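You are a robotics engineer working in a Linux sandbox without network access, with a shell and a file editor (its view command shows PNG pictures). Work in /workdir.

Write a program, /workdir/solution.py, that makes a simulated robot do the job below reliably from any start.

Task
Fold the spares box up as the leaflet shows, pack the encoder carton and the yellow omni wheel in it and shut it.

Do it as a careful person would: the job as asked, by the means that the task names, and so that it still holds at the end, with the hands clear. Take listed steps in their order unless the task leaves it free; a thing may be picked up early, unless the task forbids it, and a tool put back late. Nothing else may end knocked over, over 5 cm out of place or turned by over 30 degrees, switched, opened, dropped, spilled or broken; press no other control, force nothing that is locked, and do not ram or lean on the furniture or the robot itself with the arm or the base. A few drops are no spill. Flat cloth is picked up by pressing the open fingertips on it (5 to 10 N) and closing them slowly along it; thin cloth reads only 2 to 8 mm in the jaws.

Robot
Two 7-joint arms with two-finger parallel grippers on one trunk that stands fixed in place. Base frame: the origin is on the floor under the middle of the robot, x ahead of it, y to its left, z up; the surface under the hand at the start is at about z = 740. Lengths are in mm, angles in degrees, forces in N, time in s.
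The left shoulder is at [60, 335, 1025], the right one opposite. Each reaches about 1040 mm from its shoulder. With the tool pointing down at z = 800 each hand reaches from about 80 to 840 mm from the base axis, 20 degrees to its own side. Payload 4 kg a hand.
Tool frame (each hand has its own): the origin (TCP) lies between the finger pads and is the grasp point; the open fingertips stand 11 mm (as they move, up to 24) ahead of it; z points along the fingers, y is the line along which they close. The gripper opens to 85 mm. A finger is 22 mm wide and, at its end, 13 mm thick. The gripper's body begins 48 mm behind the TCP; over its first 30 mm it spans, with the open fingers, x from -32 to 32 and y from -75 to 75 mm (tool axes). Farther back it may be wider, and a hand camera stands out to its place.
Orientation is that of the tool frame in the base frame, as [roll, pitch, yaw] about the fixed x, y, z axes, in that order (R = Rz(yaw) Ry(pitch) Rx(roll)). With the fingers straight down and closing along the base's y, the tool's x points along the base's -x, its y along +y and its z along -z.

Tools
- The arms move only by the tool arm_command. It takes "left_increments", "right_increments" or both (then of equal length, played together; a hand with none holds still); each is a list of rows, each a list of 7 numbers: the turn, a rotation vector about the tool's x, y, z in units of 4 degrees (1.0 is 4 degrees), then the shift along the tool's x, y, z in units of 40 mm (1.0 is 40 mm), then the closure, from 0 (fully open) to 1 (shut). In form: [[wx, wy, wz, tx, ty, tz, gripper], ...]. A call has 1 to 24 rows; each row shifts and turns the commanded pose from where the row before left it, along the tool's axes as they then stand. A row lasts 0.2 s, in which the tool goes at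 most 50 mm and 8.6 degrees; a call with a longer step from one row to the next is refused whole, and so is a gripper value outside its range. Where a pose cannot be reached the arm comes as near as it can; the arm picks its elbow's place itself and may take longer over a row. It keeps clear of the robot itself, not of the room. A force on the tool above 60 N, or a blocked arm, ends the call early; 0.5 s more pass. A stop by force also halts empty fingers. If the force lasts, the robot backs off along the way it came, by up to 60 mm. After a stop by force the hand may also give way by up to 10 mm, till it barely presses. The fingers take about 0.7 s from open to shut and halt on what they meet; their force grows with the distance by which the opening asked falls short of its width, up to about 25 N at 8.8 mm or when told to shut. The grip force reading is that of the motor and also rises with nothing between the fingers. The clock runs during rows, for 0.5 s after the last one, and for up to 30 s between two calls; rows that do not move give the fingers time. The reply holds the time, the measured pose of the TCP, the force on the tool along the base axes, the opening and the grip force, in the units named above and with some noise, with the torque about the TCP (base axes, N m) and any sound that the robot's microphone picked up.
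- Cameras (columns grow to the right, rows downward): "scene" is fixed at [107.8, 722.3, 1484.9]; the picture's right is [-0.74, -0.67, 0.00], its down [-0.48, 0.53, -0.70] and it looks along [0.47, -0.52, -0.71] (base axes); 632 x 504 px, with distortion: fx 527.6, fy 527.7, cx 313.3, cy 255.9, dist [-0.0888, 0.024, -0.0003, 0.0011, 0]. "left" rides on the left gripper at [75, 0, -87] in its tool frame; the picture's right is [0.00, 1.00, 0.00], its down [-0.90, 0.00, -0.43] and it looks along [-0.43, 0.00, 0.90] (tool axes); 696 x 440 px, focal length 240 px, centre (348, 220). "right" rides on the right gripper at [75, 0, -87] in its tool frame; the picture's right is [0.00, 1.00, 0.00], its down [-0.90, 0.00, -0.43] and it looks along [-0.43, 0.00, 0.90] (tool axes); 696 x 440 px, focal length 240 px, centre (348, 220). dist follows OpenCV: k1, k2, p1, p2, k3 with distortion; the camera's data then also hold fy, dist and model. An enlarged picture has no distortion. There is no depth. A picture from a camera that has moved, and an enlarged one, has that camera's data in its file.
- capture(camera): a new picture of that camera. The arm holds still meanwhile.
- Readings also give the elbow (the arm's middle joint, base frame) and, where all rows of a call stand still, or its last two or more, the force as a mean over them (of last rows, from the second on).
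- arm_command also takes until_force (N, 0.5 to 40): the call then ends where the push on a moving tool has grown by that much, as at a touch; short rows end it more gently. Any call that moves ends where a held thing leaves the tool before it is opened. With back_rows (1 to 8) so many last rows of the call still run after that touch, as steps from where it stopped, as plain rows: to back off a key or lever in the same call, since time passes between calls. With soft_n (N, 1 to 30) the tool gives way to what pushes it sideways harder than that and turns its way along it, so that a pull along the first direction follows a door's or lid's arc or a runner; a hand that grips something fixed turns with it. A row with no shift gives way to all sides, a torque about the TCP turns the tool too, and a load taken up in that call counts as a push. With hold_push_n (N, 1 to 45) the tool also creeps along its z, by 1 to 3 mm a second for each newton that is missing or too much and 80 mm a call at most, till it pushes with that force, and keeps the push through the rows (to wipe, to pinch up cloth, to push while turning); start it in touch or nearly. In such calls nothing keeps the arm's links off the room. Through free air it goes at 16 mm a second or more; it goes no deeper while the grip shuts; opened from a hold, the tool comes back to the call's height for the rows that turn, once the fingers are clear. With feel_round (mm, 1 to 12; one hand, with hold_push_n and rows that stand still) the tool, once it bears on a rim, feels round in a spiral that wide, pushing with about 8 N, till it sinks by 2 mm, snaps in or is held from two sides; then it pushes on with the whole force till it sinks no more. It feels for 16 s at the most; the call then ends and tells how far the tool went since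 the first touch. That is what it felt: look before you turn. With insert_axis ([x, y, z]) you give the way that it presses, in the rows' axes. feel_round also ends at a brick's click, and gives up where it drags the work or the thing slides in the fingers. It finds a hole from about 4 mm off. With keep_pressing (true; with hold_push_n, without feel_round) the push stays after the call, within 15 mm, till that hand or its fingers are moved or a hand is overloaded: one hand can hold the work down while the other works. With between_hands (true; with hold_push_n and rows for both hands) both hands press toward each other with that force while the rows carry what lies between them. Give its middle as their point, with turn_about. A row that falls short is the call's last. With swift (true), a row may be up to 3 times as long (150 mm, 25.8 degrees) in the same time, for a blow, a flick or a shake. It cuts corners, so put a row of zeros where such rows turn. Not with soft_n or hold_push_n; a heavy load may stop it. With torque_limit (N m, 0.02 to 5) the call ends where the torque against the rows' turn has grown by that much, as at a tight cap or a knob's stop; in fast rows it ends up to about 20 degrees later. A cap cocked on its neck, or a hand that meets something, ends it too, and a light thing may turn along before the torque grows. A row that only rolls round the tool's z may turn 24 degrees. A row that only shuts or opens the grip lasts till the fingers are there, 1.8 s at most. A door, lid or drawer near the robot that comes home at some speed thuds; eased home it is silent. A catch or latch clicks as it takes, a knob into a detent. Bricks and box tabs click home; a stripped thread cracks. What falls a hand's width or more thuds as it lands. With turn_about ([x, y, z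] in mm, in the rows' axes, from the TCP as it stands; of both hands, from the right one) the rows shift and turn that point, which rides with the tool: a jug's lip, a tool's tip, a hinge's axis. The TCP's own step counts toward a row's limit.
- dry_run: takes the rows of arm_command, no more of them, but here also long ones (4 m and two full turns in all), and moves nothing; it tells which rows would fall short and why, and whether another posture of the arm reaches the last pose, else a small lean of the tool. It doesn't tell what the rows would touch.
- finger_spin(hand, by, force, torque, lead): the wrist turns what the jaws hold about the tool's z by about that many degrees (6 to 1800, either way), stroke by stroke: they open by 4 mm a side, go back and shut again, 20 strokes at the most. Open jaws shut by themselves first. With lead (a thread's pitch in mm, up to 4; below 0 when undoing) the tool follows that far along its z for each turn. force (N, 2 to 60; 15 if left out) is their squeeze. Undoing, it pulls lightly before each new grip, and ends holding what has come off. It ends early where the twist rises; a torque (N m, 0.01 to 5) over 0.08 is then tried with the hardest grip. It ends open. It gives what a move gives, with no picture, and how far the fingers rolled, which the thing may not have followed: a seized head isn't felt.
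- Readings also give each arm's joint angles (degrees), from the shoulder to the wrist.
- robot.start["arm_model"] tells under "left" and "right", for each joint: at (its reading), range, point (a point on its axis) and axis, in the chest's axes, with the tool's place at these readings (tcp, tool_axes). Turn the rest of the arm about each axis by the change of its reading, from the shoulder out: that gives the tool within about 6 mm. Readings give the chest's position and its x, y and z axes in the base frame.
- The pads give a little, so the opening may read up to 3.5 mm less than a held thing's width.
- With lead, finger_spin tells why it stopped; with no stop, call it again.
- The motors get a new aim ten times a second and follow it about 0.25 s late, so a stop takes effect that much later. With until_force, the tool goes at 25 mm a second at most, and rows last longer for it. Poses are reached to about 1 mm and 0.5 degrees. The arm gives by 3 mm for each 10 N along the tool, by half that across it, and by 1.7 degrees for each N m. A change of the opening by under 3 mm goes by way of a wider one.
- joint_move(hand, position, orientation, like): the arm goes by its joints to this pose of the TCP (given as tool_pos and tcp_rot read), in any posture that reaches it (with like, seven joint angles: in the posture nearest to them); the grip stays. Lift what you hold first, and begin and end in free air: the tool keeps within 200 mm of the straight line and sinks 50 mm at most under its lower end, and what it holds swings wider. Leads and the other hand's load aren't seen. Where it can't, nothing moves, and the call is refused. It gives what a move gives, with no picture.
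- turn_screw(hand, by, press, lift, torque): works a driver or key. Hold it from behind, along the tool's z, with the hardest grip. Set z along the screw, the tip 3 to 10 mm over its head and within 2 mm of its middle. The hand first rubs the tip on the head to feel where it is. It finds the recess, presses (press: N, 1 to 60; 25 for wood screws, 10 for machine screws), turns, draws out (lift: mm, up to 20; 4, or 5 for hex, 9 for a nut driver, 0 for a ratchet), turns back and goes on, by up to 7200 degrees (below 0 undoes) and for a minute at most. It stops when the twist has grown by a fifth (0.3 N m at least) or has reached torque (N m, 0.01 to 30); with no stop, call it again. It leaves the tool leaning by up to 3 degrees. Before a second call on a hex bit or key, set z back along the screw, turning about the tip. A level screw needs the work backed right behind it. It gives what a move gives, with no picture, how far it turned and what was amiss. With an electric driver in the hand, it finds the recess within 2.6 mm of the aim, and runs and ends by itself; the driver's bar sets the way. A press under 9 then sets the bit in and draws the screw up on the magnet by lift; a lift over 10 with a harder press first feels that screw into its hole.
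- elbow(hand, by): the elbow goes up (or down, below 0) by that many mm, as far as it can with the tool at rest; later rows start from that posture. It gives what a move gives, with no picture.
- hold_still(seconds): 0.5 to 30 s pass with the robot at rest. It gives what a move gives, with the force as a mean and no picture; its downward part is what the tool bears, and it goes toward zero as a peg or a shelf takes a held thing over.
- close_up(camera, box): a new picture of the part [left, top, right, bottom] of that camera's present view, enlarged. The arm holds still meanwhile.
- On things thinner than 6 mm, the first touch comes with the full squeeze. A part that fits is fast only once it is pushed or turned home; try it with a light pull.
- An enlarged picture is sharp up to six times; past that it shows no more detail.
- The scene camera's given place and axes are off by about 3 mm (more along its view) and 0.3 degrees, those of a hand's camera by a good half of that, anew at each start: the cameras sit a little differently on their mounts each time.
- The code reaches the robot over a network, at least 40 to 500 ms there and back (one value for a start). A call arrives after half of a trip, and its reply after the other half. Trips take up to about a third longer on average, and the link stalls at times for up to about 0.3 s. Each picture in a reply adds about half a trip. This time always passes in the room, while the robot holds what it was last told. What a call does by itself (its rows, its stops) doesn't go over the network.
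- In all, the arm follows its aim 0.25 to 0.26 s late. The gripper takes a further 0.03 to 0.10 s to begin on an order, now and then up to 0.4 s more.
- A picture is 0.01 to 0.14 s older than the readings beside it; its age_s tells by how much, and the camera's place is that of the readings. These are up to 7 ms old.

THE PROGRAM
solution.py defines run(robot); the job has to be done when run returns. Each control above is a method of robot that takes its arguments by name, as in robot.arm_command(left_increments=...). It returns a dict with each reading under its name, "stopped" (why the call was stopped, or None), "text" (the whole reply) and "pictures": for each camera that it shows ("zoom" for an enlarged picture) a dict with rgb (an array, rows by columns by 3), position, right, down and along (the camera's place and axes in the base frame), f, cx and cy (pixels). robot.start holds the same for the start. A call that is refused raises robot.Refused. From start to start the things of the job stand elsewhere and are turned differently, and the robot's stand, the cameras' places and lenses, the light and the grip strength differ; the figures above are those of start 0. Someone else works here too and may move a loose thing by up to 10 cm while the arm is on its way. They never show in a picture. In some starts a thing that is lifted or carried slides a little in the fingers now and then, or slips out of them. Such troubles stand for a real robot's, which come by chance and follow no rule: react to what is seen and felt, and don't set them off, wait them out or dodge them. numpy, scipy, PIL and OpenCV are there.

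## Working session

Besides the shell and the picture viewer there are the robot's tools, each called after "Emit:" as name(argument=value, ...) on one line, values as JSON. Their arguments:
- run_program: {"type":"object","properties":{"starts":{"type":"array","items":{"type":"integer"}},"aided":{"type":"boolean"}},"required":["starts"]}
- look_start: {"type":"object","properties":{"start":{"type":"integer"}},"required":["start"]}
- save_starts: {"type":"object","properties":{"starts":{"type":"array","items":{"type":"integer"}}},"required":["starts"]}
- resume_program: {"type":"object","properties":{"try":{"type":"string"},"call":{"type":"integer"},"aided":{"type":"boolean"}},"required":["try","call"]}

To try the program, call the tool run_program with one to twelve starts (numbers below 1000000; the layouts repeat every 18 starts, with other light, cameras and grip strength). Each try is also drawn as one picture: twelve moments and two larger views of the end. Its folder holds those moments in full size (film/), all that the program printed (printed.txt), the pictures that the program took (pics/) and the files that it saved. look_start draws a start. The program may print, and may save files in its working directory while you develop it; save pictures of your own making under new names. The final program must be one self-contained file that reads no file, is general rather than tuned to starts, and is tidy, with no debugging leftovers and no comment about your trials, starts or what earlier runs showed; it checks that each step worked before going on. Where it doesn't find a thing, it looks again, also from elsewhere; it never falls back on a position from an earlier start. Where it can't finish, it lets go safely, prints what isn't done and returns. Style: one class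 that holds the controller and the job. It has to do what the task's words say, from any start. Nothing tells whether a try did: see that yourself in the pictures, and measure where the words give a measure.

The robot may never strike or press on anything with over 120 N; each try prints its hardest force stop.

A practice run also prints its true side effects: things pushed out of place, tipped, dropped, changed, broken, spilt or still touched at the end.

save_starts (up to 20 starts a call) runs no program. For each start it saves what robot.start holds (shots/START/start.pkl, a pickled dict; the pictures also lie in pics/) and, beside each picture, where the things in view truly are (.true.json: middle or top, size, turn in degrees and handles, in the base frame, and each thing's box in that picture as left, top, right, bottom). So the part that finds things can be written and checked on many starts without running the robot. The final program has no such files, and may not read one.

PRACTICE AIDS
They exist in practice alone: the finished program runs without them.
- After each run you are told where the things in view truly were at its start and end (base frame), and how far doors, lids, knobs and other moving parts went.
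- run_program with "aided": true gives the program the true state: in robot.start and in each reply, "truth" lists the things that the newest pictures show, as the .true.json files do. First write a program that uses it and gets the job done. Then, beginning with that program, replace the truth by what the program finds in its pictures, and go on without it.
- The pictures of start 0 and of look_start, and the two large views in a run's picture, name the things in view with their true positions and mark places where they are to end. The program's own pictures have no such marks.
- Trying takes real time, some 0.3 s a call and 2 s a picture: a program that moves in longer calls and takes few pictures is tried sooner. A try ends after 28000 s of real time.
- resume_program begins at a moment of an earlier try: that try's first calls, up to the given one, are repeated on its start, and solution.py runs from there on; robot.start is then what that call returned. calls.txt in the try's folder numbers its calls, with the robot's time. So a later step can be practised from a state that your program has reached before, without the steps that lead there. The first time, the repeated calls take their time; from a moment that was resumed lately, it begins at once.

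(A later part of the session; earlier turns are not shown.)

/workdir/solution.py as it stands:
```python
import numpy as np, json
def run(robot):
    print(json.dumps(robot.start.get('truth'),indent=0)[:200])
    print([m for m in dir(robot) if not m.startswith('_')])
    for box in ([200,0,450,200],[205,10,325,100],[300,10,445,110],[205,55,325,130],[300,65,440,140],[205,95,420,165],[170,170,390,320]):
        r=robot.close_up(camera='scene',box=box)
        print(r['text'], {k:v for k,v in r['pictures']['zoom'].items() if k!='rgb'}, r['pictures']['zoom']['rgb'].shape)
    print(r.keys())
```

Emit:
run_program(starts=[6], aided=true)

```text
start 6: the program ran to its end; ended at 1 s after 7 calls; force stops 0; side effects: none; picture: runs/002_start6/film.png
truly, at the start (base frame, mm): spares box middle [569.0, 183.0, 741.0], turned 179.0 degrees; encoder carton middle [426.0, 342.0, 749.0], turned 148.0 degrees; spares box inside top [569.0, 181.0, 743.0], turned 179.0 degrees; yellow omni wheel middle [492.0, -217.0, 748.0], turned -143.0 degrees; spares box lid flap middle [565.0, -43.0, 741.0], turned to 0.0 degrees (shut 90.0, open 0.0); spares box lid middle [566.0, 28.0, 741.0], turned to -0.0 degrees (shut 90.0, open 0.0); spares box right lid wing middle [472.0, 27.0, 741.0], turned to 0.0 degrees (shut 90.0, open 0.0); spares box left lid wing middle [660.0, 24.0, 741.0], turned to 0.0 degrees (shut 90.0, open 0.0); orange ball middle [749.0, -220.0, 765.0], turned 113.0 degrees; spares box back wall middle [567.0, 103.0, 741.0], turned to -0.0 degrees (shut 90.0, open 0.0); spares box right back ear middle [462.0, 105.0, 741.0], turned to 0.0 degrees (shut 90.0, open 0.0); ball dish middle [749.0, -220.0, 749.0], turned -70.0 degrees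; spares box inner wall middle [571.0, 317.0, 741.0], turned to 0.0 degrees (shut 90.0, open 0.0); spares box wall top middle [571.0, 290.0, 741.0], turned to -0.0 degrees (shut 90.0, open 0.0); spares box left back ear middle [672.0, 102.0, 741.0], turned to 0.0 degrees (shut 90.0, open 0.0); spares box right front ear middle [465.0, 267.0, 741.0], turned to -0.0 degrees (shut 90.0, open 0.0)
truly, at the end (base frame, mm): spares box middle [569.0, 183.0, 741.0], turned 179.0 degrees; encoder carton middle [426.0, 342.0, 749.0], turned 148.0 degrees; spares box inside top [569.0, 181.0, 743.0], turned 179.0 degrees; yellow omni wheel middle [492.0, -217.0, 748.0], turned -143.0 degrees; spares box lid flap middle [565.0, -43.0, 741.0], turned to 0.0 degrees (shut 90.0, open 0.0); spares box lid middle [566.0, 28.0, 741.0], turned to -0.0 degrees (shut 90.0, open 0.0); spares box right lid wing middle [472.0, 27.0, 741.0], turned to 0.0 degrees (shut 90.0, open 0.0); spares box left lid wing middle [660.0, 24.0, 741.0], turned to 0.0 degrees (shut 90.0, open 0.0); orange ball middle [749.0, -220.0, 765.0], turned 113.0 degrees; spares box back wall middle [567.0, 103.0, 741.0], turned to -0.0 degrees (shut 90.0, open 0.0); spares box right back ear middle [462.0, 105.0, 741.0], turned to 0.0 degrees (shut 90.0, open 0.0); ball dish middle [749.0, -220.0, 749.0], turned -70.0 degrees; spares box inner wall middle [571.0, 317.0, 741.0], turned to 0.0 degrees (shut 90.0, open 0.0); spares box wall top middle [571.0, 290.0, 741.0], turned to -0.0 degrees (shut 90.0, open 0.0); spares box left back ear middle [672.0, 102.0, 741.0], turned to 0.0 degrees (shut 90.0, open 0.0); spares box right front ear middle [465.0, 267.0, 741.0], turned to -0.0 degrees (shut 90.0, open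 0.0)
truly, parts that move: spares box lid flap turns from 90 (shut) to 0 (open) degrees: 0 at the start, 0 to 0 on the way, 0 at the end; spares box lid turns from 90 (shut) to 0 (open) degrees: -0 at the start, -0 to -0 on the way, -0 at the end; spares box right lid wing turns from 90 (shut) to 0 (open) degrees: 0 at the start, 0 to 0 on the way, 0 at the end; spares box left lid wing turns from 90 (shut) to 0 (open) degrees: 0 at the start, 0 to 0 on the way, 0 at the end; spares box back wall turns from 90 (shut) to 0 (open) degrees: -0 at the start, -0 to -0 on the way, -0 at the end; spares box right back ear turns from 90 (shut) to 0 (open) degrees: 0 at the start, 0 to 0 on the way, 0 at the end; spares box inner wall turns from 90 (shut) to 0 (open) degrees: 0 at the start, 0 to 0 on the way, 0 at the end; spares box wall top turns from 90 (shut) to 0 (open) degrees: -0 at the start, -0 to -0 on the way, -0 at the end
[
{
"name": "spares box",
"centre": [
569.0,
183.0,
741.0
],
"size": [
163.0,
113.0,
3.0
],
"yaw": 179.0,
"tilt": 0,
"foot_top_z": [
740.0,
743.0
]
},
{
"name": "encoder carton",
"centre": [
426.0,
34
['Refused', 'start']
2.44 times; it has an f, cx and cy of its own {'position': array([ 295.8,   50.3, 1779. ]), 'right': array([ 0.0831, -0.9965,  0.    ]), 'down': array([-0.9682, -0.0807, -0.2368]), 'along': array([ 0.2359,  0.0197, -0.9716]), 'f': 1301.7, 'cx': 287.0, 'cy': 641.1, 'age_s': 0.124} (504, 632, 3)
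5.15 times; it has an f, cx and cy of its own {'position': array([ 295.8,   50.3, 1779. ]), 'right': array([ 0.0831, -0.9965,  0.    ]), 'down': array([-0.9682, -0.0807, -0.2368]), 'along': array([ 0.2359,  0.0197, -0.9716]), 'f': 2741.9, 'cx': 571.0, 'cy': 1303.6, 'age_s': 0.131} (504, 632, 3)
4.26 times; it has an f, cx and cy of its own {'position': array([ 295.8,   50.3, 1779. ]), 'right': array([ 0.0831, -0.9965,  0.    ]), 'down': array([-0.9682, -0.0807, -0.2368]), 'along': array([ 0.2359,  0.0197, -0.9716]), 'f': 2268.3, 'cx': 58.3, 'cy': 1100.6, 'age_s': 0.114} (504, 632, 3)
5.18 times; it has an f, cx and cy of its own {'position': array([ 295.8,   50.3, 1779. ]), 'right': array([ 0.0831, -0.9965,  0.    ]), 'down': array([-0.9682, -0.0807, -0.2368]), 'along': array([ 0.2359,  0.0197, -0.9716]), 'f': 2759.2, 'cx': 571.0, 'cy': 1108.8, 'age_s': 0.121} (504, 632, 3)
4.45 times; it has an f, cx and cy of its own {'position': array([ 295.8,   50.3, 1779. ]), 'right': array([ 0.0831, -0.9965,  0.    ]), 'down': array([-0.9682, -0.0807, -0.2368]), 'along': array([ 0.2359,  0.0197, -0.9716]), 'f': 2368.1, 'cx': 60.1, 'cy': 942.0, 'age_s': 0.114} (504, 632, 3)
2.91 times; it has an f, cx and cy of its own {'position': array([ 295.8,   50.3, 1779. ]), 'right': array([ 0.0831, -0.9965,  0.    ]), 'down': array([-0.9682, -0.0807, -0.2368]), 'along': array([ 0.2359,  0.0197, -0.9716]), 'f': 1547.0, 'cx': 318.6, 'cy': 621.0, 'age_s': 0.131} (504, 632, 3)
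2.85 times; it has an f, cx and cy of its own {'position': array([ 295.8,   50.3, 1779. ]), 'right': array([ 0.0831, -0.9965,  0.    ]), 'down': array([-0.9682, -0.0807, -0.2368]), 'along': array([ 0.2359,  0.0197, -0.9716]), 'f': 1518.3, 'cx': 412.5, 'cy': 283.5, 'age_s': 0.115} (504, 632, 3)
dict_keys(['stopped', 'text', '2.85 times; it has an f, cx and cy of its own', 'truth', 'pictures'])
```

```bash
cd /workdir; ls -R runs/002_start6; cat runs/002_start6/calls.txt; python3 -c "
import cv2,numpy as np,glob
f=sorted(glob.glob('runs/002_start6/pics/*zoom*.png'));print(f)
ims=[cv2.imread(x) for x in f]
cv2.imwrite('tmp/a.png',np.vstack([np.hstack(ims[1:3]),np.hstack(ims[3:5])]))
cv2.imwrite('tmp/b.png',np.hstack(ims[5:7]))
"
```

```text
runs/002_start6:
calls.txt
film
film.png
pics
printed.txt
solution.py

runs/002_start6/film:
00_0s.png
01_0s.png
02_0s.png
03_0s.png
04_0s.png
05_0s.png
06_1s.png
07_1s.png
08_1s.png
09_1s.png
10_1s.png
11_1s.png

runs/002_start6/pics:
000_left.json
000_left.png
000_right.json
000_right.png
000_scene.json
000_scene.png
001_zoom.json
001_zoom.png
002_zoom.json
002_zoom.png
003_zoom.json
003_zoom.png
004_zoom.json
004_zoom.png
005_zoom.json
005_zoom.png
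006_zoom.json
006_zoom.png
007_zoom.json
007_zoom.png
1 0.1 s close_up
2 0.2 s close_up
3 0.4 s close_up
4 0.5 s close_up
5 0.7 s close_up
6 0.8 s close_up
7 1.0 s close_up
['runs/002_start6/pics/001_zoom.png', 'runs/002_start6/pics/002_zoom.png', 'runs/002_start6/pics/003_zoom.png', 'runs/002_start6/pics/004_zoom.png', 'runs/002_start6/pics/005_zoom.png', 'runs/002_start6/pics/006_zoom.png', 'runs/002_start6/pics/007_zoom.png']
```

View /workdir/tmp/a.png

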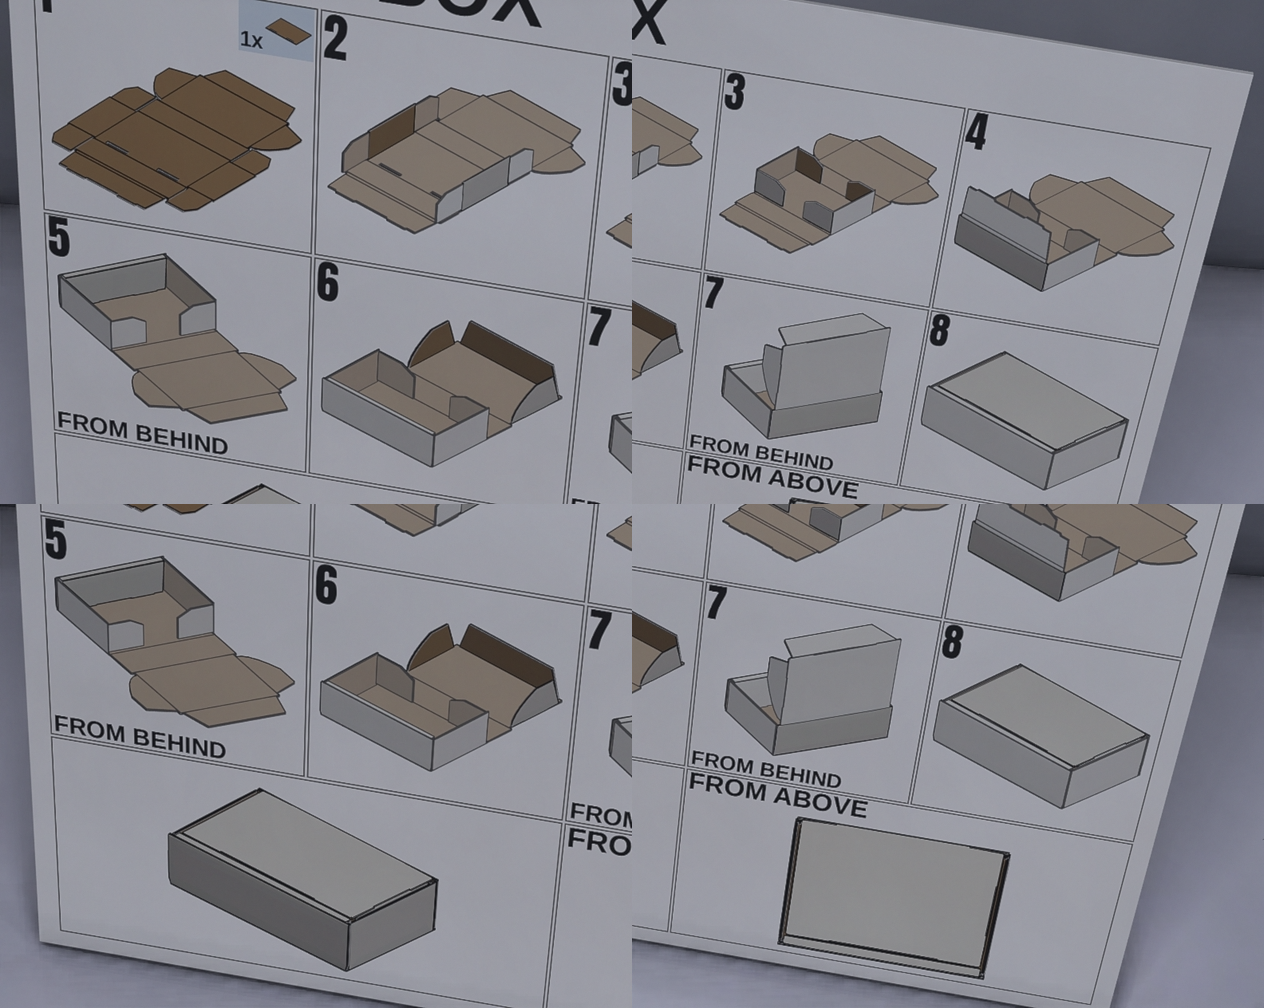

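View /workdir/tmp/b.png

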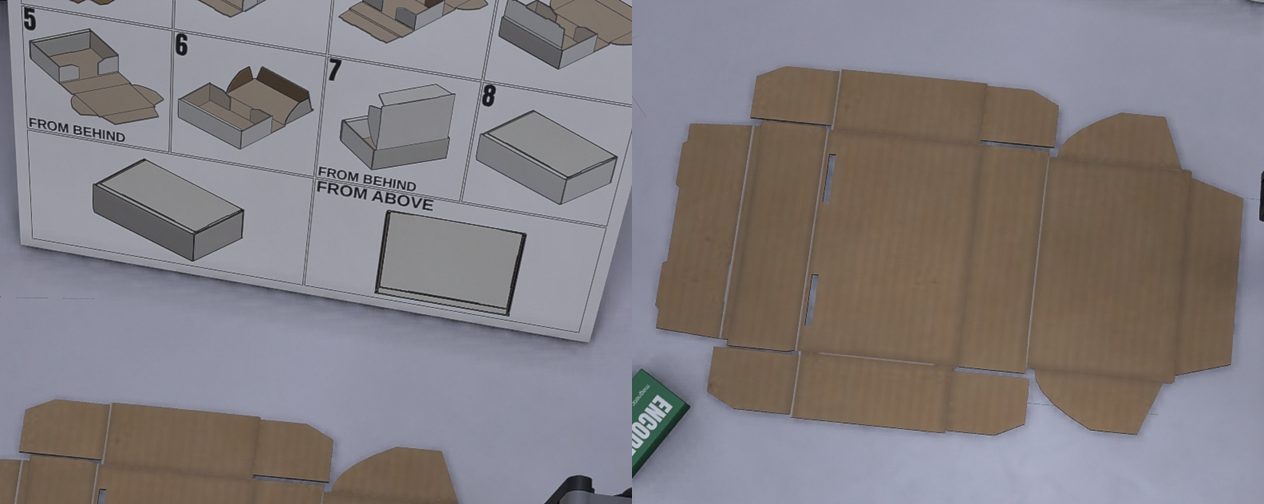

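```bash
cd /workdir; cat > tmp/geom.py <<'EOF'
import json,pickle,numpy as np,collections
acc=collections.defaultdict(lambda:collections.defaultdict(list))
for i in range(18):
    T={}
    for c in ['scene','left','right']:
        for t in json.load(open(f'shots/{i}/pics/000_{c}.true.json'))['things']: T[t['name']]=t
    b=T['spares box'];a=np.radians(b['yaw'])
    R=np.array([[np.cos(a),-np.sin(a),0],[np.sin(a),np.cos(a),0],[0,0,1]]);c=np.array(b['centre'])
    for n,t in T.items():
        if n.startswith('spares box '):
            for k in ['centre','pivot','top']:
                if k in t: acc[n][k].append(R.T@(np.array(t[k])-c))
            if 'handles' in t: acc[n]['h'].append(R.T@(np.array(t['handles'][0])-c))
            if 'axis' in t: acc[n]['axis'].append(R.T@np.array(t['axis']))
np.set_printoptions(precision=2,suppress=True)
for n in sorted(acc):
    print(n,{k:(np.mean(v,0),len(v)) for k,v in acc[n].items()})
EOF
python3 tmp/geom.py
```

```text
spares box back wall {'centre': (array([ 0.07, 80.28,  0.  ]), 16), 'pivot': (array([ 0.04, 56.76,  0.  ]), 16), 'axis': (array([ 1., -0.,  0.]), 16)}
spares box front wall {'centre': (array([ -0.01, -80.19,   0.  ]), 14), 'pivot': (array([  0.01, -56.49,   0.  ]), 14), 'axis': (array([-1., -0.,  0.]), 14)}
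spares box inner wall {'centre': (array([   0.  , -133.62,    0.  ]), 15), 'pivot': (array([   0.12, -110.41,    0.  ]), 15), 'h': (array([   0.13, -148.65,    0.  ]), 15), 'axis': (array([-1., -0.,  0.]), 15)}
spares box inside {'top': (array([0.02, 1.78, 2.  ]), 18)}
spares box left back ear {'centre': (array([-104.77,   79.69,    0.  ]), 10), 'pivot': (array([-105.71,   53.48,    0.  ]), 10), 'h': (array([-95.27,  99.77,   0.  ]), 10), 'axis': (array([ 1., -0.,  0.]), 10)}
spares box left front ear {'centre': (array([-104.85,  -82.35,    0.  ]), 12), 'pivot': (array([-105.82,  -53.35,    0.  ]), 12), 'h': (array([ -95.42, -105.19,    0.  ]), 12), 'axis': (array([-1., -0.,  0.]), 12)}
spares box left lid wing {'centre': (array([-93.61, 158.03,   0.  ]), 9), 'pivot': (array([-76.66, 155.34,   0.  ]), 9), 'h': (array([-107.66,  169.16,    0.  ]), 9), 'axis': (array([0., 1., 0.]), 9)}
spares box left side {'centre': (array([-105.14,    0.16,    0.  ]), 9), 'pivot': (array([-81.35,   0.15,   0.  ]), 9), 'axis': (array([0., 1., 0.]), 9)}
spares box lid {'centre': (array([ -0.1 , 155.18,   0.  ]), 15), 'pivot': (array([ -0.25, 103.66,   0.  ]), 15), 'axis': (array([1., 0., 0.]), 15)}
spares box lid flap {'centre': (array([ -0.21, 225.97,   0.  ]), 13), 'pivot': (array([ -0.12, 206.5 ,   0.  ]), 13), 'h': (array([ -0.04, 237.59,   0.  ]), 13), 'axis': (array([1., 0., 0.]), 13)}
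spares box right back ear {'centre': (array([105.06,  79.6 ,   0.  ]), 15), 'pivot': (array([105.73,  53.2 ,   0.  ]), 15), 'h': (array([100.86,  99.83,   0.  ]), 15), 'axis': (array([ 1., -0.,  0.]), 15)}
spares box right front ear {'centre': (array([105.01, -82.32,   0.  ]), 15), 'pivot': (array([105.86, -53.2 ,   0.  ]), 15), 'h': (array([ 100.73, -105.23,    0.  ]), 15), 'axis': (array([-1.,  0.,  0.]), 15)}
spares box right lid wing {'centre': (array([ 93.81, 157.85,   0.  ]), 13), 'pivot': (array([ 77.01, 155.39,   0.  ]), 13), 'h': (array([107.8 , 169.14,   0.  ]), 13), 'axis': (array([-0., -1.,  0.]), 13)}
spares box right side {'centre': (array([105.1 ,   0.15,   0.  ]), 14), 'pivot': (array([81.43,  0.02,  0.  ]), 14), 'axis': (array([ 0., -1.,  0.]), 14)}
spares box wall top {'centre': (array([  -0.05, -107.  ,    0.  ]), 15), 'pivot': (array([   0.04, -103.53,    0.  ]), 15), 'axis': (array([-1., -0.,  0.]), 15)}
```

View /workdir/runs/002_start6/film.png

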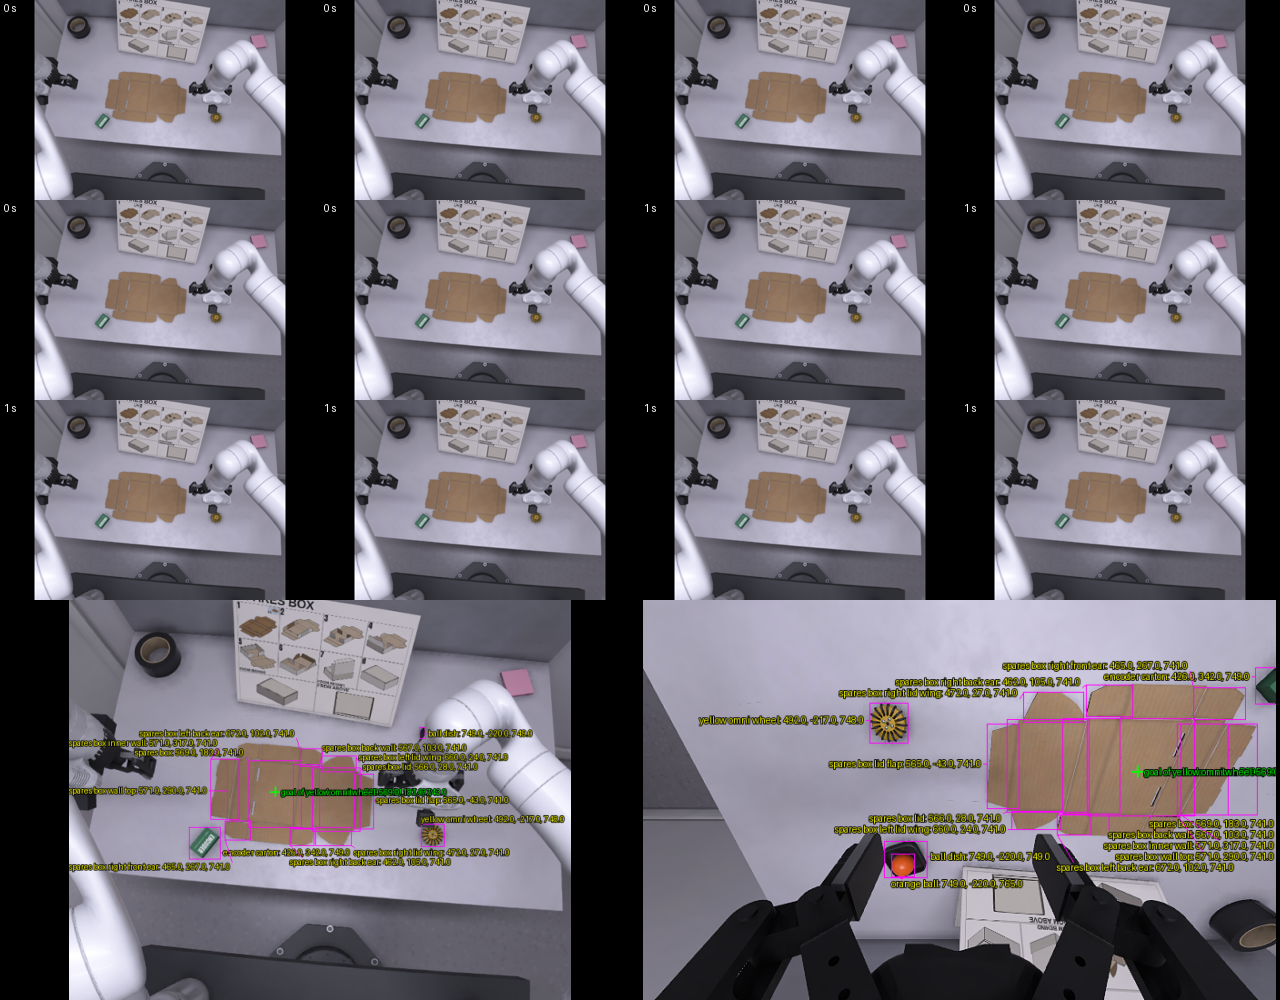

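```bash
cd /workdir; mkdir -p dev; cat > dev/lib.py <<'EOF'
import numpy as np, json, time, cv2
from scipy.spatial.transform import Rotation as Rot
np.set_printoptions(precision=1, suppress=True, linewidth=200)

def rz(a): return Rot.from_euler('z', a, degrees=True).as_matrix()
def unit(v):
    v=np.asarray(v,float); return v/np.linalg.norm(v)
def frame(z, x):
    z=unit(z); x=np.asarray(x,float); x=unit(x-z*(x@z)); return np.column_stack([x,np.cross(z,x),z])
DOWN=frame([0,0,-1],[-1,0,0])

class Ctl:
    def __init__(s, robot):
        s.r=robot; s.last=dict(robot.start); s.cmd={}; s.grip={}; s.T={}
        s.take(robot.start)
        for h in ('left','right'):
            s.cmd[h]=s.pose(h); s.grip[h]=float(np.clip(1-s.last[h+'_width']/85.,0,1))
            if s.grip[h]>.97: s.grip[h]=1.
            if s.grip[h]<.02: s.grip[h]=0.
    def take(s,r):
        s.last.update(r)
        for t in r.get('truth',[]) or []:
            t['t']=s.last.get('time'); s.T[t['name'].replace('spares box ','')]=t
        return r
    def pose(s,h):
        return np.array(s.last[h+'_tool_pos'],float), Rot.from_euler('xyz',s.last[h+'_tcp_rot'],degrees=True).as_matrix()
    def rows(s,h,poses):
        p,R=s.cmd[h]; out=[]
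        for q,Q,g in poses:
            out.append([*(Rot.from_matrix(R.T@Q).as_rotvec(degrees=True)/4),*(R.T@(q-p)/40),g]); p,R=q,Q
        return [[float(x) for x in r] for r in out]
    def interp(s,h,way,step,turn):
        p,R=s.cmd[h]; g=s.grip[h]; out=[]
        for w in way:
            q=p if w[0] is None else np.asarray(w[0],float); Q=R if len(w)<2 or w[1] is None else w[1]
            if len(w)>2 and w[2] is not None: g=w[2]
            rv=Rot.from_matrix(R.T@Q).as_rotvec(degrees=True)
            n=int(max(1,np.ceil(np.linalg.norm(q-p)/step-1e-6),np.ceil(np.linalg.norm(rv)/turn-1e-6)))
            for i in range(1,n+1):
                out.append((p+(q-p)*i/n,R@Rot.from_rotvec(rv*i/n,degrees=True).as_matrix(),g))
            p,R=q,Q
        return out
    def go(s,left=None,right=None,step=40,turn=8,tag='',**kw):
        P={h:s.interp(h,w,step,turn) for h,w in (('left',left),('right',right)) if w is not None}
        n=max(len(v) for v in P.values())
        for h in P: P[h]+= [P[h][-1]]*(n-len(P[h]))
        for i in range(0,n,24):
            a={h+'_increments':s.rows(h,P[h][i:i+24]) for h in P}
            t0=time.time()
            r=s.take(s.r.arm_command(**a,**kw))
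            for h in P:
                q,Q,g=P[h][i:i+24][-1]; s.cmd[h]=(q,Q); s.grip[h]=g
            s.report(tag,P,r)
            if r['stopped']: break
        return r
    def report(s,tag,hs,r):
        for h in hs:
            p,R=s.pose(h); q,Q=s.cmd[h]
            print(f"{tag} t={s.last['time']} {h} err",p-q,Rot.from_matrix(R@Q.T).as_rotvec(degrees=True),'F',s.last[h+'_wrist_force'],'w',s.last[h+'_width'],r['stopped'] or '')
    def angles(s):
        print('   ',{k:(v['now'] if v['t']==s.last['time'] else f"({v['now']})") for k,v in s.T.items() if 'now' in v}, s.T['spares box']['centre'], s.T['spares box']['yaw'], s.T['spares box']['tilt'])
EOF
cat > dev/e1.py <<'EOF'
def run(robot):
    c=Ctl(robot)
    t0=time.time()
    r=c.go(left=[([450,200,950],frame([0,-1,-.3],[0,0,1]))],right=[([450,30,930],DOWN@rz(90),1.)],tag='a')
    print(r['text']); print(r.keys(), r['pictures'].keys(), time.time()-t0)
    for i in range(3):
        t0=time.time()
        r=c.go(right=[([450,30,930+i],)],tag='b'); print(time.time()-t0)
    r=robot.close_up(camera='left',box=[248,60,448,260])
    c.go(right=[([450,30,930],DOWN)],tag='c')
    r=robot.close_up(camera='left',box=[248,60,448,260])
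    c.go(right=[([450,30,930],DOWN@rz(90),0.)],tag='c')
    r=robot.close_up(camera='left',box=[148,0,548,260])
    print(robot.dry_run(left_increments=[[0,0,0,0,0,4,0]],right_increments=[[0,0,0,0,0,0,0]]))
    print(robot.hold_still(seconds=0.5))
EOF
cat dev/lib.py dev/e1.py > solution.py
```

```text
(no output)
```

Emit:
run_program(starts=[4], aided=true)

```text
start 4: the program ran to its end; ended at 13 s after 11 calls; force stops 0; side effects: none; picture: runs/003_start4/film.png
truly, at the start (base frame, mm): spares box middle [522.0, 66.0, 741.0], turned -26.0 degrees; encoder carton middle [387.0, 325.0, 749.0], turned 167.0 degrees; spares box inside top [522.0, 67.0, 743.0], turned -26.0 degrees; yellow omni wheel middle [442.0, -159.0, 748.0], turned 131.0 degrees; spares box left lid wing middle [507.0, 249.0, 741.0], turned to 0.0 degrees (shut 90.0, open 0.0); spares box left back ear middle [463.0, 184.0, 741.0], turned to 0.0 degrees (shut 90.0, open 0.0); spares box lid middle [590.0, 205.0, 741.0], turned to -0.0 degrees (shut 90.0, open 0.0); spares box back wall middle [557.0, 138.0, 741.0], turned to -0.0 degrees (shut 90.0, open 0.0); spares box lid flap middle [621.0, 269.0, 741.0], turned to 0.0 degrees (shut 90.0, open 0.0); spares box inner wall middle [463.0, -54.0, 741.0], turned to 0.0 degrees (shut 90.0, open 0.0); spares box left side middle [427.0, 112.0, 741.0], turned to -0.0 degrees (shut 90.0, open 0.0); spares box wall top middle [475.0, -30.0, 741.0], turned to -0.0 degrees (shut 90.0, open 0.0); spares box front wall middle [486.0, -6.0, 741.0], turned to -0.0 degrees (shut 90.0, open 0.0); spares box left front ear middle [391.0, 38.0, 741.0], turned to -0.0 degrees (shut 90.0, open 0.0); spares box right front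 ear middle [580.0, -54.0, 741.0], turned to -0.0 degrees (shut 90.0, open 0.0); spares box right lid wing middle [675.0, 166.0, 741.0], turned to 0.0 degrees (shut 90.0, open 0.0)
truly, at the end (base frame, mm): spares box middle [522.0, 66.0, 741.0], turned -26.0 degrees; encoder carton middle [387.0, 325.0, 749.0], turned 167.0 degrees; spares box inside top [522.0, 67.0, 743.0], turned -26.0 degrees; yellow omni wheel middle [442.0, -159.0, 748.0], turned 131.0 degrees; spares box front wall middle [486.0, -6.0, 741.0], turned to -0.0 degrees (shut 90.0, open 0.0); spares box left front ear middle [391.0, 38.0, 741.0], turned to -0.0 degrees (shut 90.0, open 0.0); spares box wall top middle [475.0, -30.0, 741.0], turned to -0.0 degrees (shut 90.0, open 0.0); spares box left side middle [427.0, 112.0, 741.0], turned to -0.0 degrees (shut 90.0, open 0.0); spares box inner wall middle [463.0, -54.0, 741.0], turned to 0.0 degrees (shut 90.0, open 0.0); spares box left back ear middle [463.0, 184.0, 741.0], turned to 0.0 degrees (shut 90.0, open 0.0); spares box left lid wing middle [507.0, 249.0, 741.0], turned to 0.0 degrees (shut 90.0, open 0.0); spares box back wall middle [557.0, 138.0, 741.0], turned to -0.0 degrees (shut 90.0, open 0.0); spares box right front ear middle [580.0, -54.0, 741.0], turned to -0.0 degrees (shut 90.0, open 0.0); spares box right side middle [616.0, 20.0, 741.0], turned to -0.0 degrees (shut 90.0, open 0.0); spares box lid middle [590.0, 205.0, 741.0], turned to -0.0 degrees (shut 90.0, open 0.0); spares box lid flap middle [621.0, 269.0, 741.0], turned to 0.0 degrees (shut 90.0, open 0.0)
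truly, parts that move: spares box left lid wing turns from 90 (shut) to 0 (open) degrees: 0 at the start, 0 to 0 on the way, 0 at the end; spares box left back ear turns from 90 (shut) to 0 (open) degrees: 0 at the start, 0 to 0 on the way, 0 at the end; spares box lid turns from 90 (shut) to 0 (open) degrees: -0 at the start, -0 to -0 on the way, -0 at the end; spares box back wall turns from 90 (shut) to 0 (open) degrees: -0 at the start, -0 to -0 on the way, -0 at the end; spares box lid flap turns from 90 (shut) to 0 (open) degrees: 0 at the start, 0 to 0 on the way, 0 at the end; spares box inner wall turns from 90 (shut) to 0 (open) degrees: 0 at the start, 0 to 0 on the way, 0 at the end; spares box left side turns from 90 (shut) to 0 (open) degrees: -0 at the start, -0 to -0 on the way, -0 at the end; spares box wall top turns from 90 (shut) to 0 (open) degrees: -0 at the start, -0 to -0 on the way, -0 at the end
56.0, 16.0], 'yaw': 131.0, 'tilt': 0, 'foot_top_z': [740.0, 756.0]}, {'name': 'spares box front wall', 'centre': [486.0, -6.0, 741.0], 'moves': 'turns', 'axis': [-0.9, 0.44, 0.0], 'pivot': [497.0, 15.0, 741.0], 'now': -0.0, 'shut_open': [90.0, 0.0]}, {'name': 'spares box left front ear', 'centre': [391.0, 38.0, 741.0], 'handles': [[390.0, 13.0, 741.0]], 'moves': 'turns', 'axis': [-0.9, 0.44, 0.0], 'pivot': [403.0, 65.0, 741.0], 'now': -0.0, 'shut_open': [90.0, 0.0]}, {'name': 'spares box wall top', 'centre': [475.0, -30.0, 741.0], 'moves': 'turns', 'axis': [-0.9, 0.44, 0.0], 'pivot': [476.0, -27.0, 741.0], 'now': -0.0, 'shut_open': [90.0, 0.0]}, {'name': 'spares box left side', 'centre': [427.0, 112.0, 741.0], 'moves': 'turns', 'axis': [0.44, 0.9, 0.0], 'pivot': [449.0, 102.0, 741.0], 'now': -0.0, 'shut_open': [90.0, 0.0]}, {'name': 'spares box inner wall',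 'centre': [463.0, -54.0, 741.0], 'handles': [[456.0, -68.0, 741.0]], 'moves': 'turns', 'axis': [-0.9, 0.44, 0.0], 'pivot': [473.0, -33.0, 741.0], 'now': 0.0, 'shut_open': [90.0, 0.0]}, {'name': 'spares box left back ear', 'centre': [463.0, 184.0, 741.0], 'handles': [[480.0, 197.0, 741.0]], 'moves': 'turns', 'axis': [0.9, -0.44, 0.0], 'pivot': [450.0, 160.0, 741.0], 'now': 0.0, 'shut_open': [90.0, 0.0]}, {'name': 'spares box left lid wing', 'centre': [507.0, 249.0, 741.0], 'handles': [[499.0, 265.0, 741.0]], 'moves': 'turns', 'axis': [0.44, 0.9, 0.0], 'pivot': [521.0, 239.0, 741.0], 'now': 0.0, 'shut_open': [90.0, 0.0]}, {'name': 'spares box back wall', 'centre': [557.0, 138.0, 741.0], 'moves': 'turns', 'axis': [0.9, -0.44, 0.0], 'pivot': [547.0, 117.0, 741.0], 'now': -0.0, 'shut_open': [90.0, 0.0]}, {'name': 'spares box right front ear', 'centre': [580.0, -54.0, 741.0], 'handles': [[566.0, -73.0, 741.0]], 'moves': 'turns', 'axis': [-0.9, 0.44, 0.0], 'pivot': [593.0, -28.0, 741.0], 'now': -0.0, 'shut_open': [90.0, 0.0]}, {'name': 'spares box right side', 'centre': [616.0, 20.0, 741.0], 'moves': 'turns', 'axis': [-0.44, -0.9, 0.0], 'pivot': [595.0, 30.0, 741.0], 'now': -0.0, 'shut_open': [90.0, 0.0]}, {'name': 'spares box lid', 'centre': [590.0, 205.0, 741.0], 'moves': 'turns', 'axis': [0.9, -0.44, 0.0], 'pivot': [567.0, 159.0, 741.0], 'now': -0.0, 'shut_open': [90.0, 0.0]}, {'name': 'spares box lid flap', 'centre': [621.0, 269.0, 741.0], 'handles': [[626.0, 279.0, 741.0]], 'moves': 'turns', 'axis': [0.9, -0.44, 0.0], 'pivot': [613.0, 251.0, 741.0], 'now': 0.0, 'shut_open': [90.0, 0.0]}], 'pictures': {}}
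```

```bash
cd /workdir; d=$(ls -d runs/* | tail -1); cut -c1-1500 $d/printed.txt; ls $d/pics
```

```text
a t=3.4 left err [-0.2  0.   0.2] [-0.1  0.2 -0.1] F [-0.1, 0.4, 0.0] w 85.4 
a t=3.4 right err [-0.2 -0.1 -0.3] [-0.   0.1  0.2] F [-0.5, 0.3, 0.4] w 0.2 
time: 3.4
left_tool_pos: [449.8, 200.0, 950.2]
left_tcp_rot: [179.4, -73.4, -89.5]
left_wrist_force: [-0.1, 0.4, 0.0]
left_wrist_torque: [-0.02, 0.03, 0.01]
left_width: 85.4
left_grasp_force: 0.1
left_joint angles: [-58.5, 62.8, -57.9, 109.9, -28.2, 51.0, 124.2]
left_elbow: [244.9, 653.6, 1220.7]
right_tool_pos: [449.8, 29.9, 929.7]
right_tcp_rot: [-179.9, 0.0, 90.2]
right_wrist_force: [-0.5, 0.3, 0.4]
right_wrist_torque: [0.01, 0.02, 0.02]
right_width: 0.2
right_grasp_force: 18.5
right_joint angles: [47.5, 35.4, 8.4, 79.0, -5.4, 66.1, 51.8]
right_elbow: [229.3, -154.2, 1368.9]
left joints allow a turn about the tool's z of: [140.0, -340.0]
right joints allow a turn about the tool's z of: [260.0, -170.0]
chest position: [-0.1, -0.0, 1024.9]
chest axes: [[1.0, 0.0001, 0.0], [-0.0001, 1.0, 0.0], [0.0, 0.0, 1.0]]
dict_keys(['stopped', 'text', 'time', 'left_tool_pos', 'left_tcp_rot', 'left_wrist_force', 'left_wrist_torque', 'left_width', 'left_grasp_force', 'left_joint angles', 'left_elbow', 'right_tool_pos', 'right_tcp_rot', 'right_wrist_force', 'right_wrist_torque', 'right_width', 'right_grasp_force', 'right_joint angles', 'right_elbow', "left joints allow a turn about the tool's z of", "right joints allow a turn about the tool's z of", 'chest position', 'chest axes', 'truth', 'pictures']) dict_keys([]) 3.3023059368133545
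b t=4.2 right err [-0.1 -0.1  0. ] [0.1 0.1 0.2] F [0.1, 0.1, -0.1] w 0.2 
0.7801840305328369
b t=5.0 right err [-0.1  0.   0. ] [-0.   0.1  0.2] F [-0.4, 0.7, 0.0] w 0.2 
0.7550930976867676
b t=5.8 right err [-0.3  0.   0.1] [-0.   0.1  0.2] F [-0.9, 0.4, 0.4] w 0.2 
0.802605390548706
c t=8.9 right err [ 0.4 -0.2  0. ] [-0.1 -0.1 -0. ] F [0.1, -0.6, -0.5] w 0.2 
c t=12.0 right err [-0.4  0.4 -0.5] [-0.2  0.2 -0.1] F [-0.5, 0.8, 0.7] w 85.5 
{'stopped': None, 'text': 'every row is in reach', 'every row is in reach': '', 'truth': [{'name': 'spares box', 'centre': [522.0, 66.0, 741.0], 'size': [163.0, 113.0, 3.0], 'yaw': -26.0, 'tilt': 0, 'foot_top_z': [740.0, 743.0]}, {'name': 'encoder carton', 'centre': [387.0, 325.0, 749.0], 'size': [66.0, 40.0, 18.0], 'yaw': 167.0, 'tilt': 0, 'foot_top_z': [740.0, 758.0]}, {'name': 'spares box inside', 'top': [522.0, 67.0, 743.0], 'size': [136.0, 76.0], 'yaw': -26.0}, {'name': 'yellow omni wheel', 'centre': [442.0, -159.0, 748.0], 'size': [56.0, 56.0, 16.0], 'yaw': 131.0, 'tilt': 0, 'foot_top_z': [740.0, 756.0]}, {'name': 'spares box front wall', 'centre': [486.0, -6.0, 741.0], 'moves': 'turns', 'axis': [-0.9, 0.44, 0.0], 'pivot': [497.0, 15.0, 741.0], 'now': -0.0, 'shut_open': [90.0, 0.0]}, {'name': 'spares box left front ear', 'centre': [391.0, 38.0, 741.0], 'handles': [[390.0, 13.0, 741.0]], 'moves': 'turns', 'axis': [-0.9, 0.44, 0.0], 'pivot': [403.0, 65.0, 741.0], 'now': -0.0, 'shut_open': [90.0, 0.0]}, {'name': 'spares box wall top', 'centre': [475.0, -30.0, 741.0], 'moves': 'turns', 'axis': [-0.9, 0.44, 0.0], 'pivot': [476.0, -27.0, 741.0], 'now': -0.0, 'shut_open': [90.0, 0.0]}, {'name': 'spares box left side', 'centre': [427.0, 112.0, 741.0], 'moves': 'turns', 'axis': [0.44, 0.9, 0.0], 'pivot': [449.0, 102.0, 741.0], 'now': -0.0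, 'shut_open': [90.0, 0.0]}, {'name': 'spares box inner wall', 'centre': [463.0, -54.0, 741.0], 'handles': [[456.0, -68.0, 741.0]], 'moves': 't
{'stopped': None, 'text': 'time: 13.3\nleft_tool_pos: [449.9, 200.0, 950.1]\nleft_tcp_rot: [179.8, -73.3, -89.9]\nleft_wrist_force: [0.0, 0.7, 0.8]\nleft_mean force: [0.01, 0.03, 0.21]\nleft_wrist_torque: [-0.02, -0.01, 0.0]\nleft_width: 85.4\nleft_grasp_force: 0.1\nleft_joint angles: [-58.4, 62.7, -57.9, 109.8, -28.2, 51.0, 124.2]\nleft_elbow: [244.9, 653.6, 1220.7]\nright_tool_pos: [449.8, 30.2, 929.5]\nright_tcp_rot: [-179.8, 0.2, 90.1]\nright_wrist_force: [0.2, 0.3, -0.8]\nright_mean force: [0.28, -0.08, -0.15]\nright_wrist_torque: [-0.01, 0.01, -0.01]\nright_width: 85.5\nright_grasp_force: 0.0\nright_joint angles: [46.9, 35.6, 7.4, 78.6, -4.6, 66.4, 51.1]\nright_elbow: [231.8, -154.8, 1363.6]\nchest position: [-0.1, -0.0, 1024.9]\nchest axes: [[1.0, 0.0, 0.0], [0.0, 1.0, 0.0], [0.0, 0.0, 1.0]]', 'time': 13.3, 'left_tool_pos': [449.9, 200.0, 950.1], 'left_tcp_rot': [179.8, -73.3, -89.9], 'left_wrist_force': [0.0, 0.7, 0.8], 'left_mean force': [0.01, 0.03, 0.21], 'left_wrist_torque': [-0.02, -0.01, 0.0], 'left_width': 85.4, 'left_grasp_force': 0.1, 'left_joint angles': [-58.4, 62.7, -57.9, 109.8, -28.2, 51.0, 124.2], 'left_elbow': [244.9, 653.6, 1220.7], 'right_tool_pos': [449.8, 30.2, 929.5], 'right_tcp_rot': [-179.8, 0.2, 90.1], 'right_wrist_force': [0.2, 0.3, -0.8], 'right_mean force': [0.28, -0.08, -0.15], 'right_wrist_torque': [-0.01, 0.01, -0.01], 'right_width': 85.5, 'right_grasp_force': 0.0, 'right_joint angles': [46.9, 35.6, 7.4, 78.6, -4.6, 66.4, 51.1], 'right_el
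000_left.json
000_left.png
000_right.json
000_right.png
000_scene.json
000_scene.png
006_zoom.json
006_zoom.png
008_zoom.json
008_zoom.png
011_zoom.json
011_zoom.png
```

```bash
cd /workdir; cat > dev/mont.py <<'EOF'
import sys,glob,cv2,numpy as np
# usage: mont.py run pattern cols [scale] [first] [last]
d=sys.argv[1]
if d=='last': d=sorted(glob.glob('runs/*'))[-1]
elif not d.startswith('runs'): d=glob.glob(f'runs/{int(d):03d}_*')[0]
f=sorted(glob.glob(f'{d}/{sys.argv[2]}.png')); cols=int(sys.argv[3]); sc=float(sys.argv[4]) if len(sys.argv)>4 else 1
if len(sys.argv)>5: f=f[int(sys.argv[5]):(int(sys.argv[6]) if len(sys.argv)>6 else None)]
ims=[]
for x in f:
    im=cv2.imread(x); im=cv2.resize(im,None,fx=sc,fy=sc,interpolation=cv2.INTER_AREA)
    cv2.putText(im,x.split('/')[-1][:-4],(5,18),0,.55,(0,0,255),2); ims.append(im)
H=max(i.shape[0] for i in ims);W=max(i.shape[1] for i in ims)
rows=(len(ims)+cols-1)//cols; g=np.zeros((H*rows,W*cols,3),np.uint8)
for k,i in enumerate(ims): g[k//cols*H:k//cols*H+i.shape[0],k%cols*W:k%cols*W+i.shape[1]]=i
cv2.imwrite('tmp/m.png',g); print(d,len(ims),g.shape)
EOF
python3 dev/mont.py last 'pics/*zoom' 2; pip list 2>/dev/null
```

```text
runs/003_start4 3 (880, 1392, 3)
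```

View /workdir/tmp/m.png

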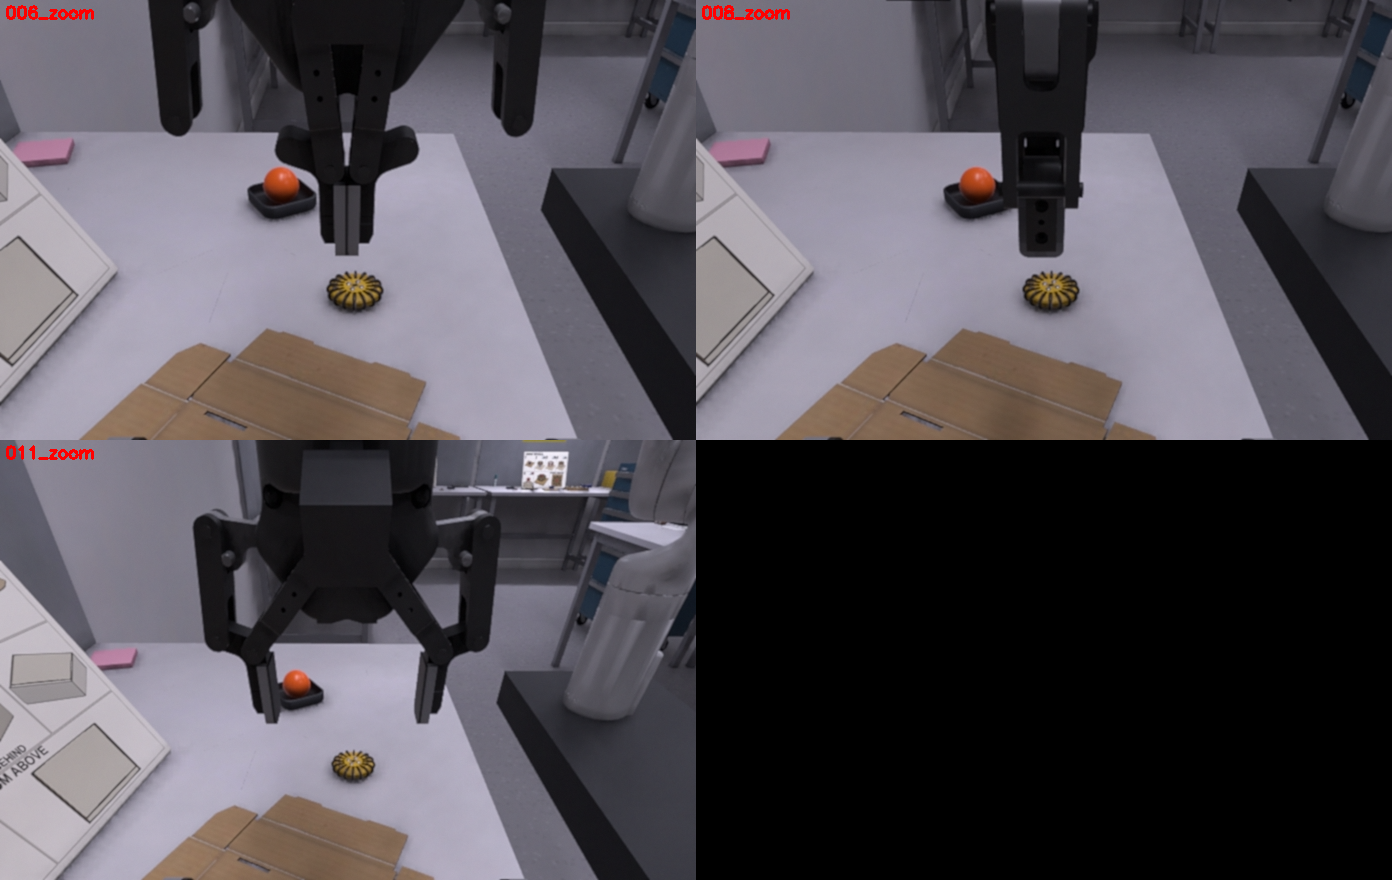

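```bash
cd /workdir; cat >> dev/lib.py <<'EOF'

class Box:
    def __init__(s,x,y,yaw,z=740.):
        s.o=np.array([x,y,z],float); s.R=rz(yaw); s.yaw=yaw
    def p(s,*v): return s.o+s.R@np.array(v if len(v)==3 else v[0],float)
    def inv(s,p): return s.R.T@(np.asarray(p,float)-s.o)
    def ori(s,cam_az,lean=0,lean_az=None):
        """tool pointing down, its camera towards azimuth cam_az (box frame), wrist leaning by lean towards lean_az"""
        a=np.radians(cam_az); R=frame([0,0,-1],[np.cos(a),np.sin(a),0])
        b=np.radians(cam_az if lean_az is None else lean_az)
        return s.R@Rot.from_rotvec(np.array([-np.sin(b),np.cos(b),0])*lean,degrees=True).as_matrix()@R
    def at(s,v,R,tip=(0,0,24),g=None):
        return (s.p(v)-R@np.array(tip,float),R,g)

def truth_box(c):
    P=[];Q=[]
    ref={'back wall':(0,56.5),'front wall':(0,-56.5),'left side':(-81.5,0),'right side':(81.5,0)}
    b=c.T['spares box']
    return Box(b['centre'][0],b['centre'][1],b['yaw'])
def look(c,B,at=(0,0,20),half=75,cam='scene'):
    C=c.r.start['pictures']['scene'] if 'scene' in c.r.start.get('pictures',{}) else getattr(c,'scene',None)
    if C is None: C=c.scene=c.take(c.r.capture(camera='scene'))['pictures']['scene']
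    d=B.p(at)-C['position']; z=d@C['along']
    u=C['cx']+C['f']*(d@C['right'])/z; v=C['cy']+C['f']*(d@C['down'])/z
    h=half/z*C['f']
    c.take(c.r.close_up(camera='scene',box=[int(max(0,u-h*1.25)),int(max(0,v-h)),int(min(631,u+h*1.25)),int(min(503,v+h))]))
    c.angles()
EOF
cat > dev/e2.py <<'EOF'
def run(robot):
    c=Ctl(robot); B=truth_box(c)
    RH=B.ori(60,20); RW=B.ori(180)
    c.go(left=[B.at((30,30,120),RH,g=1.)],right=[B.at((-150,0,120),RW,g=1.)],tag='up')
    c.go(left=[B.at((30,30,15),RH)],right=[B.at((-150,0,8),RW)],tag='down')
    r=c.go(right=[B.at((-150,0,-4),RW)],until_force=3,step=2,tag='touch')
    print(r['text'])
    print('tip',B.inv(c.pose('right')[0]))
    c.cmd['right']=c.pose('right')
    c.take(robot.hold_still(seconds=.5)); print(c.last['right_mean force'],B.inv(c.pose('right')[0]))
    for k in range(3):
        c.go(right=[(c.cmd['right'][0]+[0,0,.5],)]*3,tag='lift'); print(c.last['right_mean force'],B.inv(c.pose('right')[0]))
    z0=B.inv(c.pose('right')[0])[2]-24
    r=c.go(left=[B.at((30,30,0),RH)],until_force=5,step=2,tag='touch')
    c.cmd['left']=c.pose('left')
    r=c.go(left=[(None,)]*5,hold_push_n=20,keep_pressing=True,tag='press')
    print(r['text'])
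    look(c,B,(-90,0,20),100)
    r=c.go(right=[B.at((-130,0,z0),RW)],until_force=3,step=2,tag='edge')
    c.cmd['right']=c.pose('right')
    x0=B.inv(c.pose('right')[0])[0]; print('edge',x0)
    for th in (5,10,20,30,45,60):
        t=np.radians(th)
        c.go(right=[B.at((x0+0.5+47*(1-np.cos(t)),0,z0+47*np.sin(t)*(1 if th<35 else .8)),RW)]*3,tag=f'th{th}'); print(B.R.T@c.last['right_mean force'])
        look(c,B,(-90,0,20),100)
EOF
cat dev/lib.py dev/e2.py > solution.py
```

```text
(no output)
```

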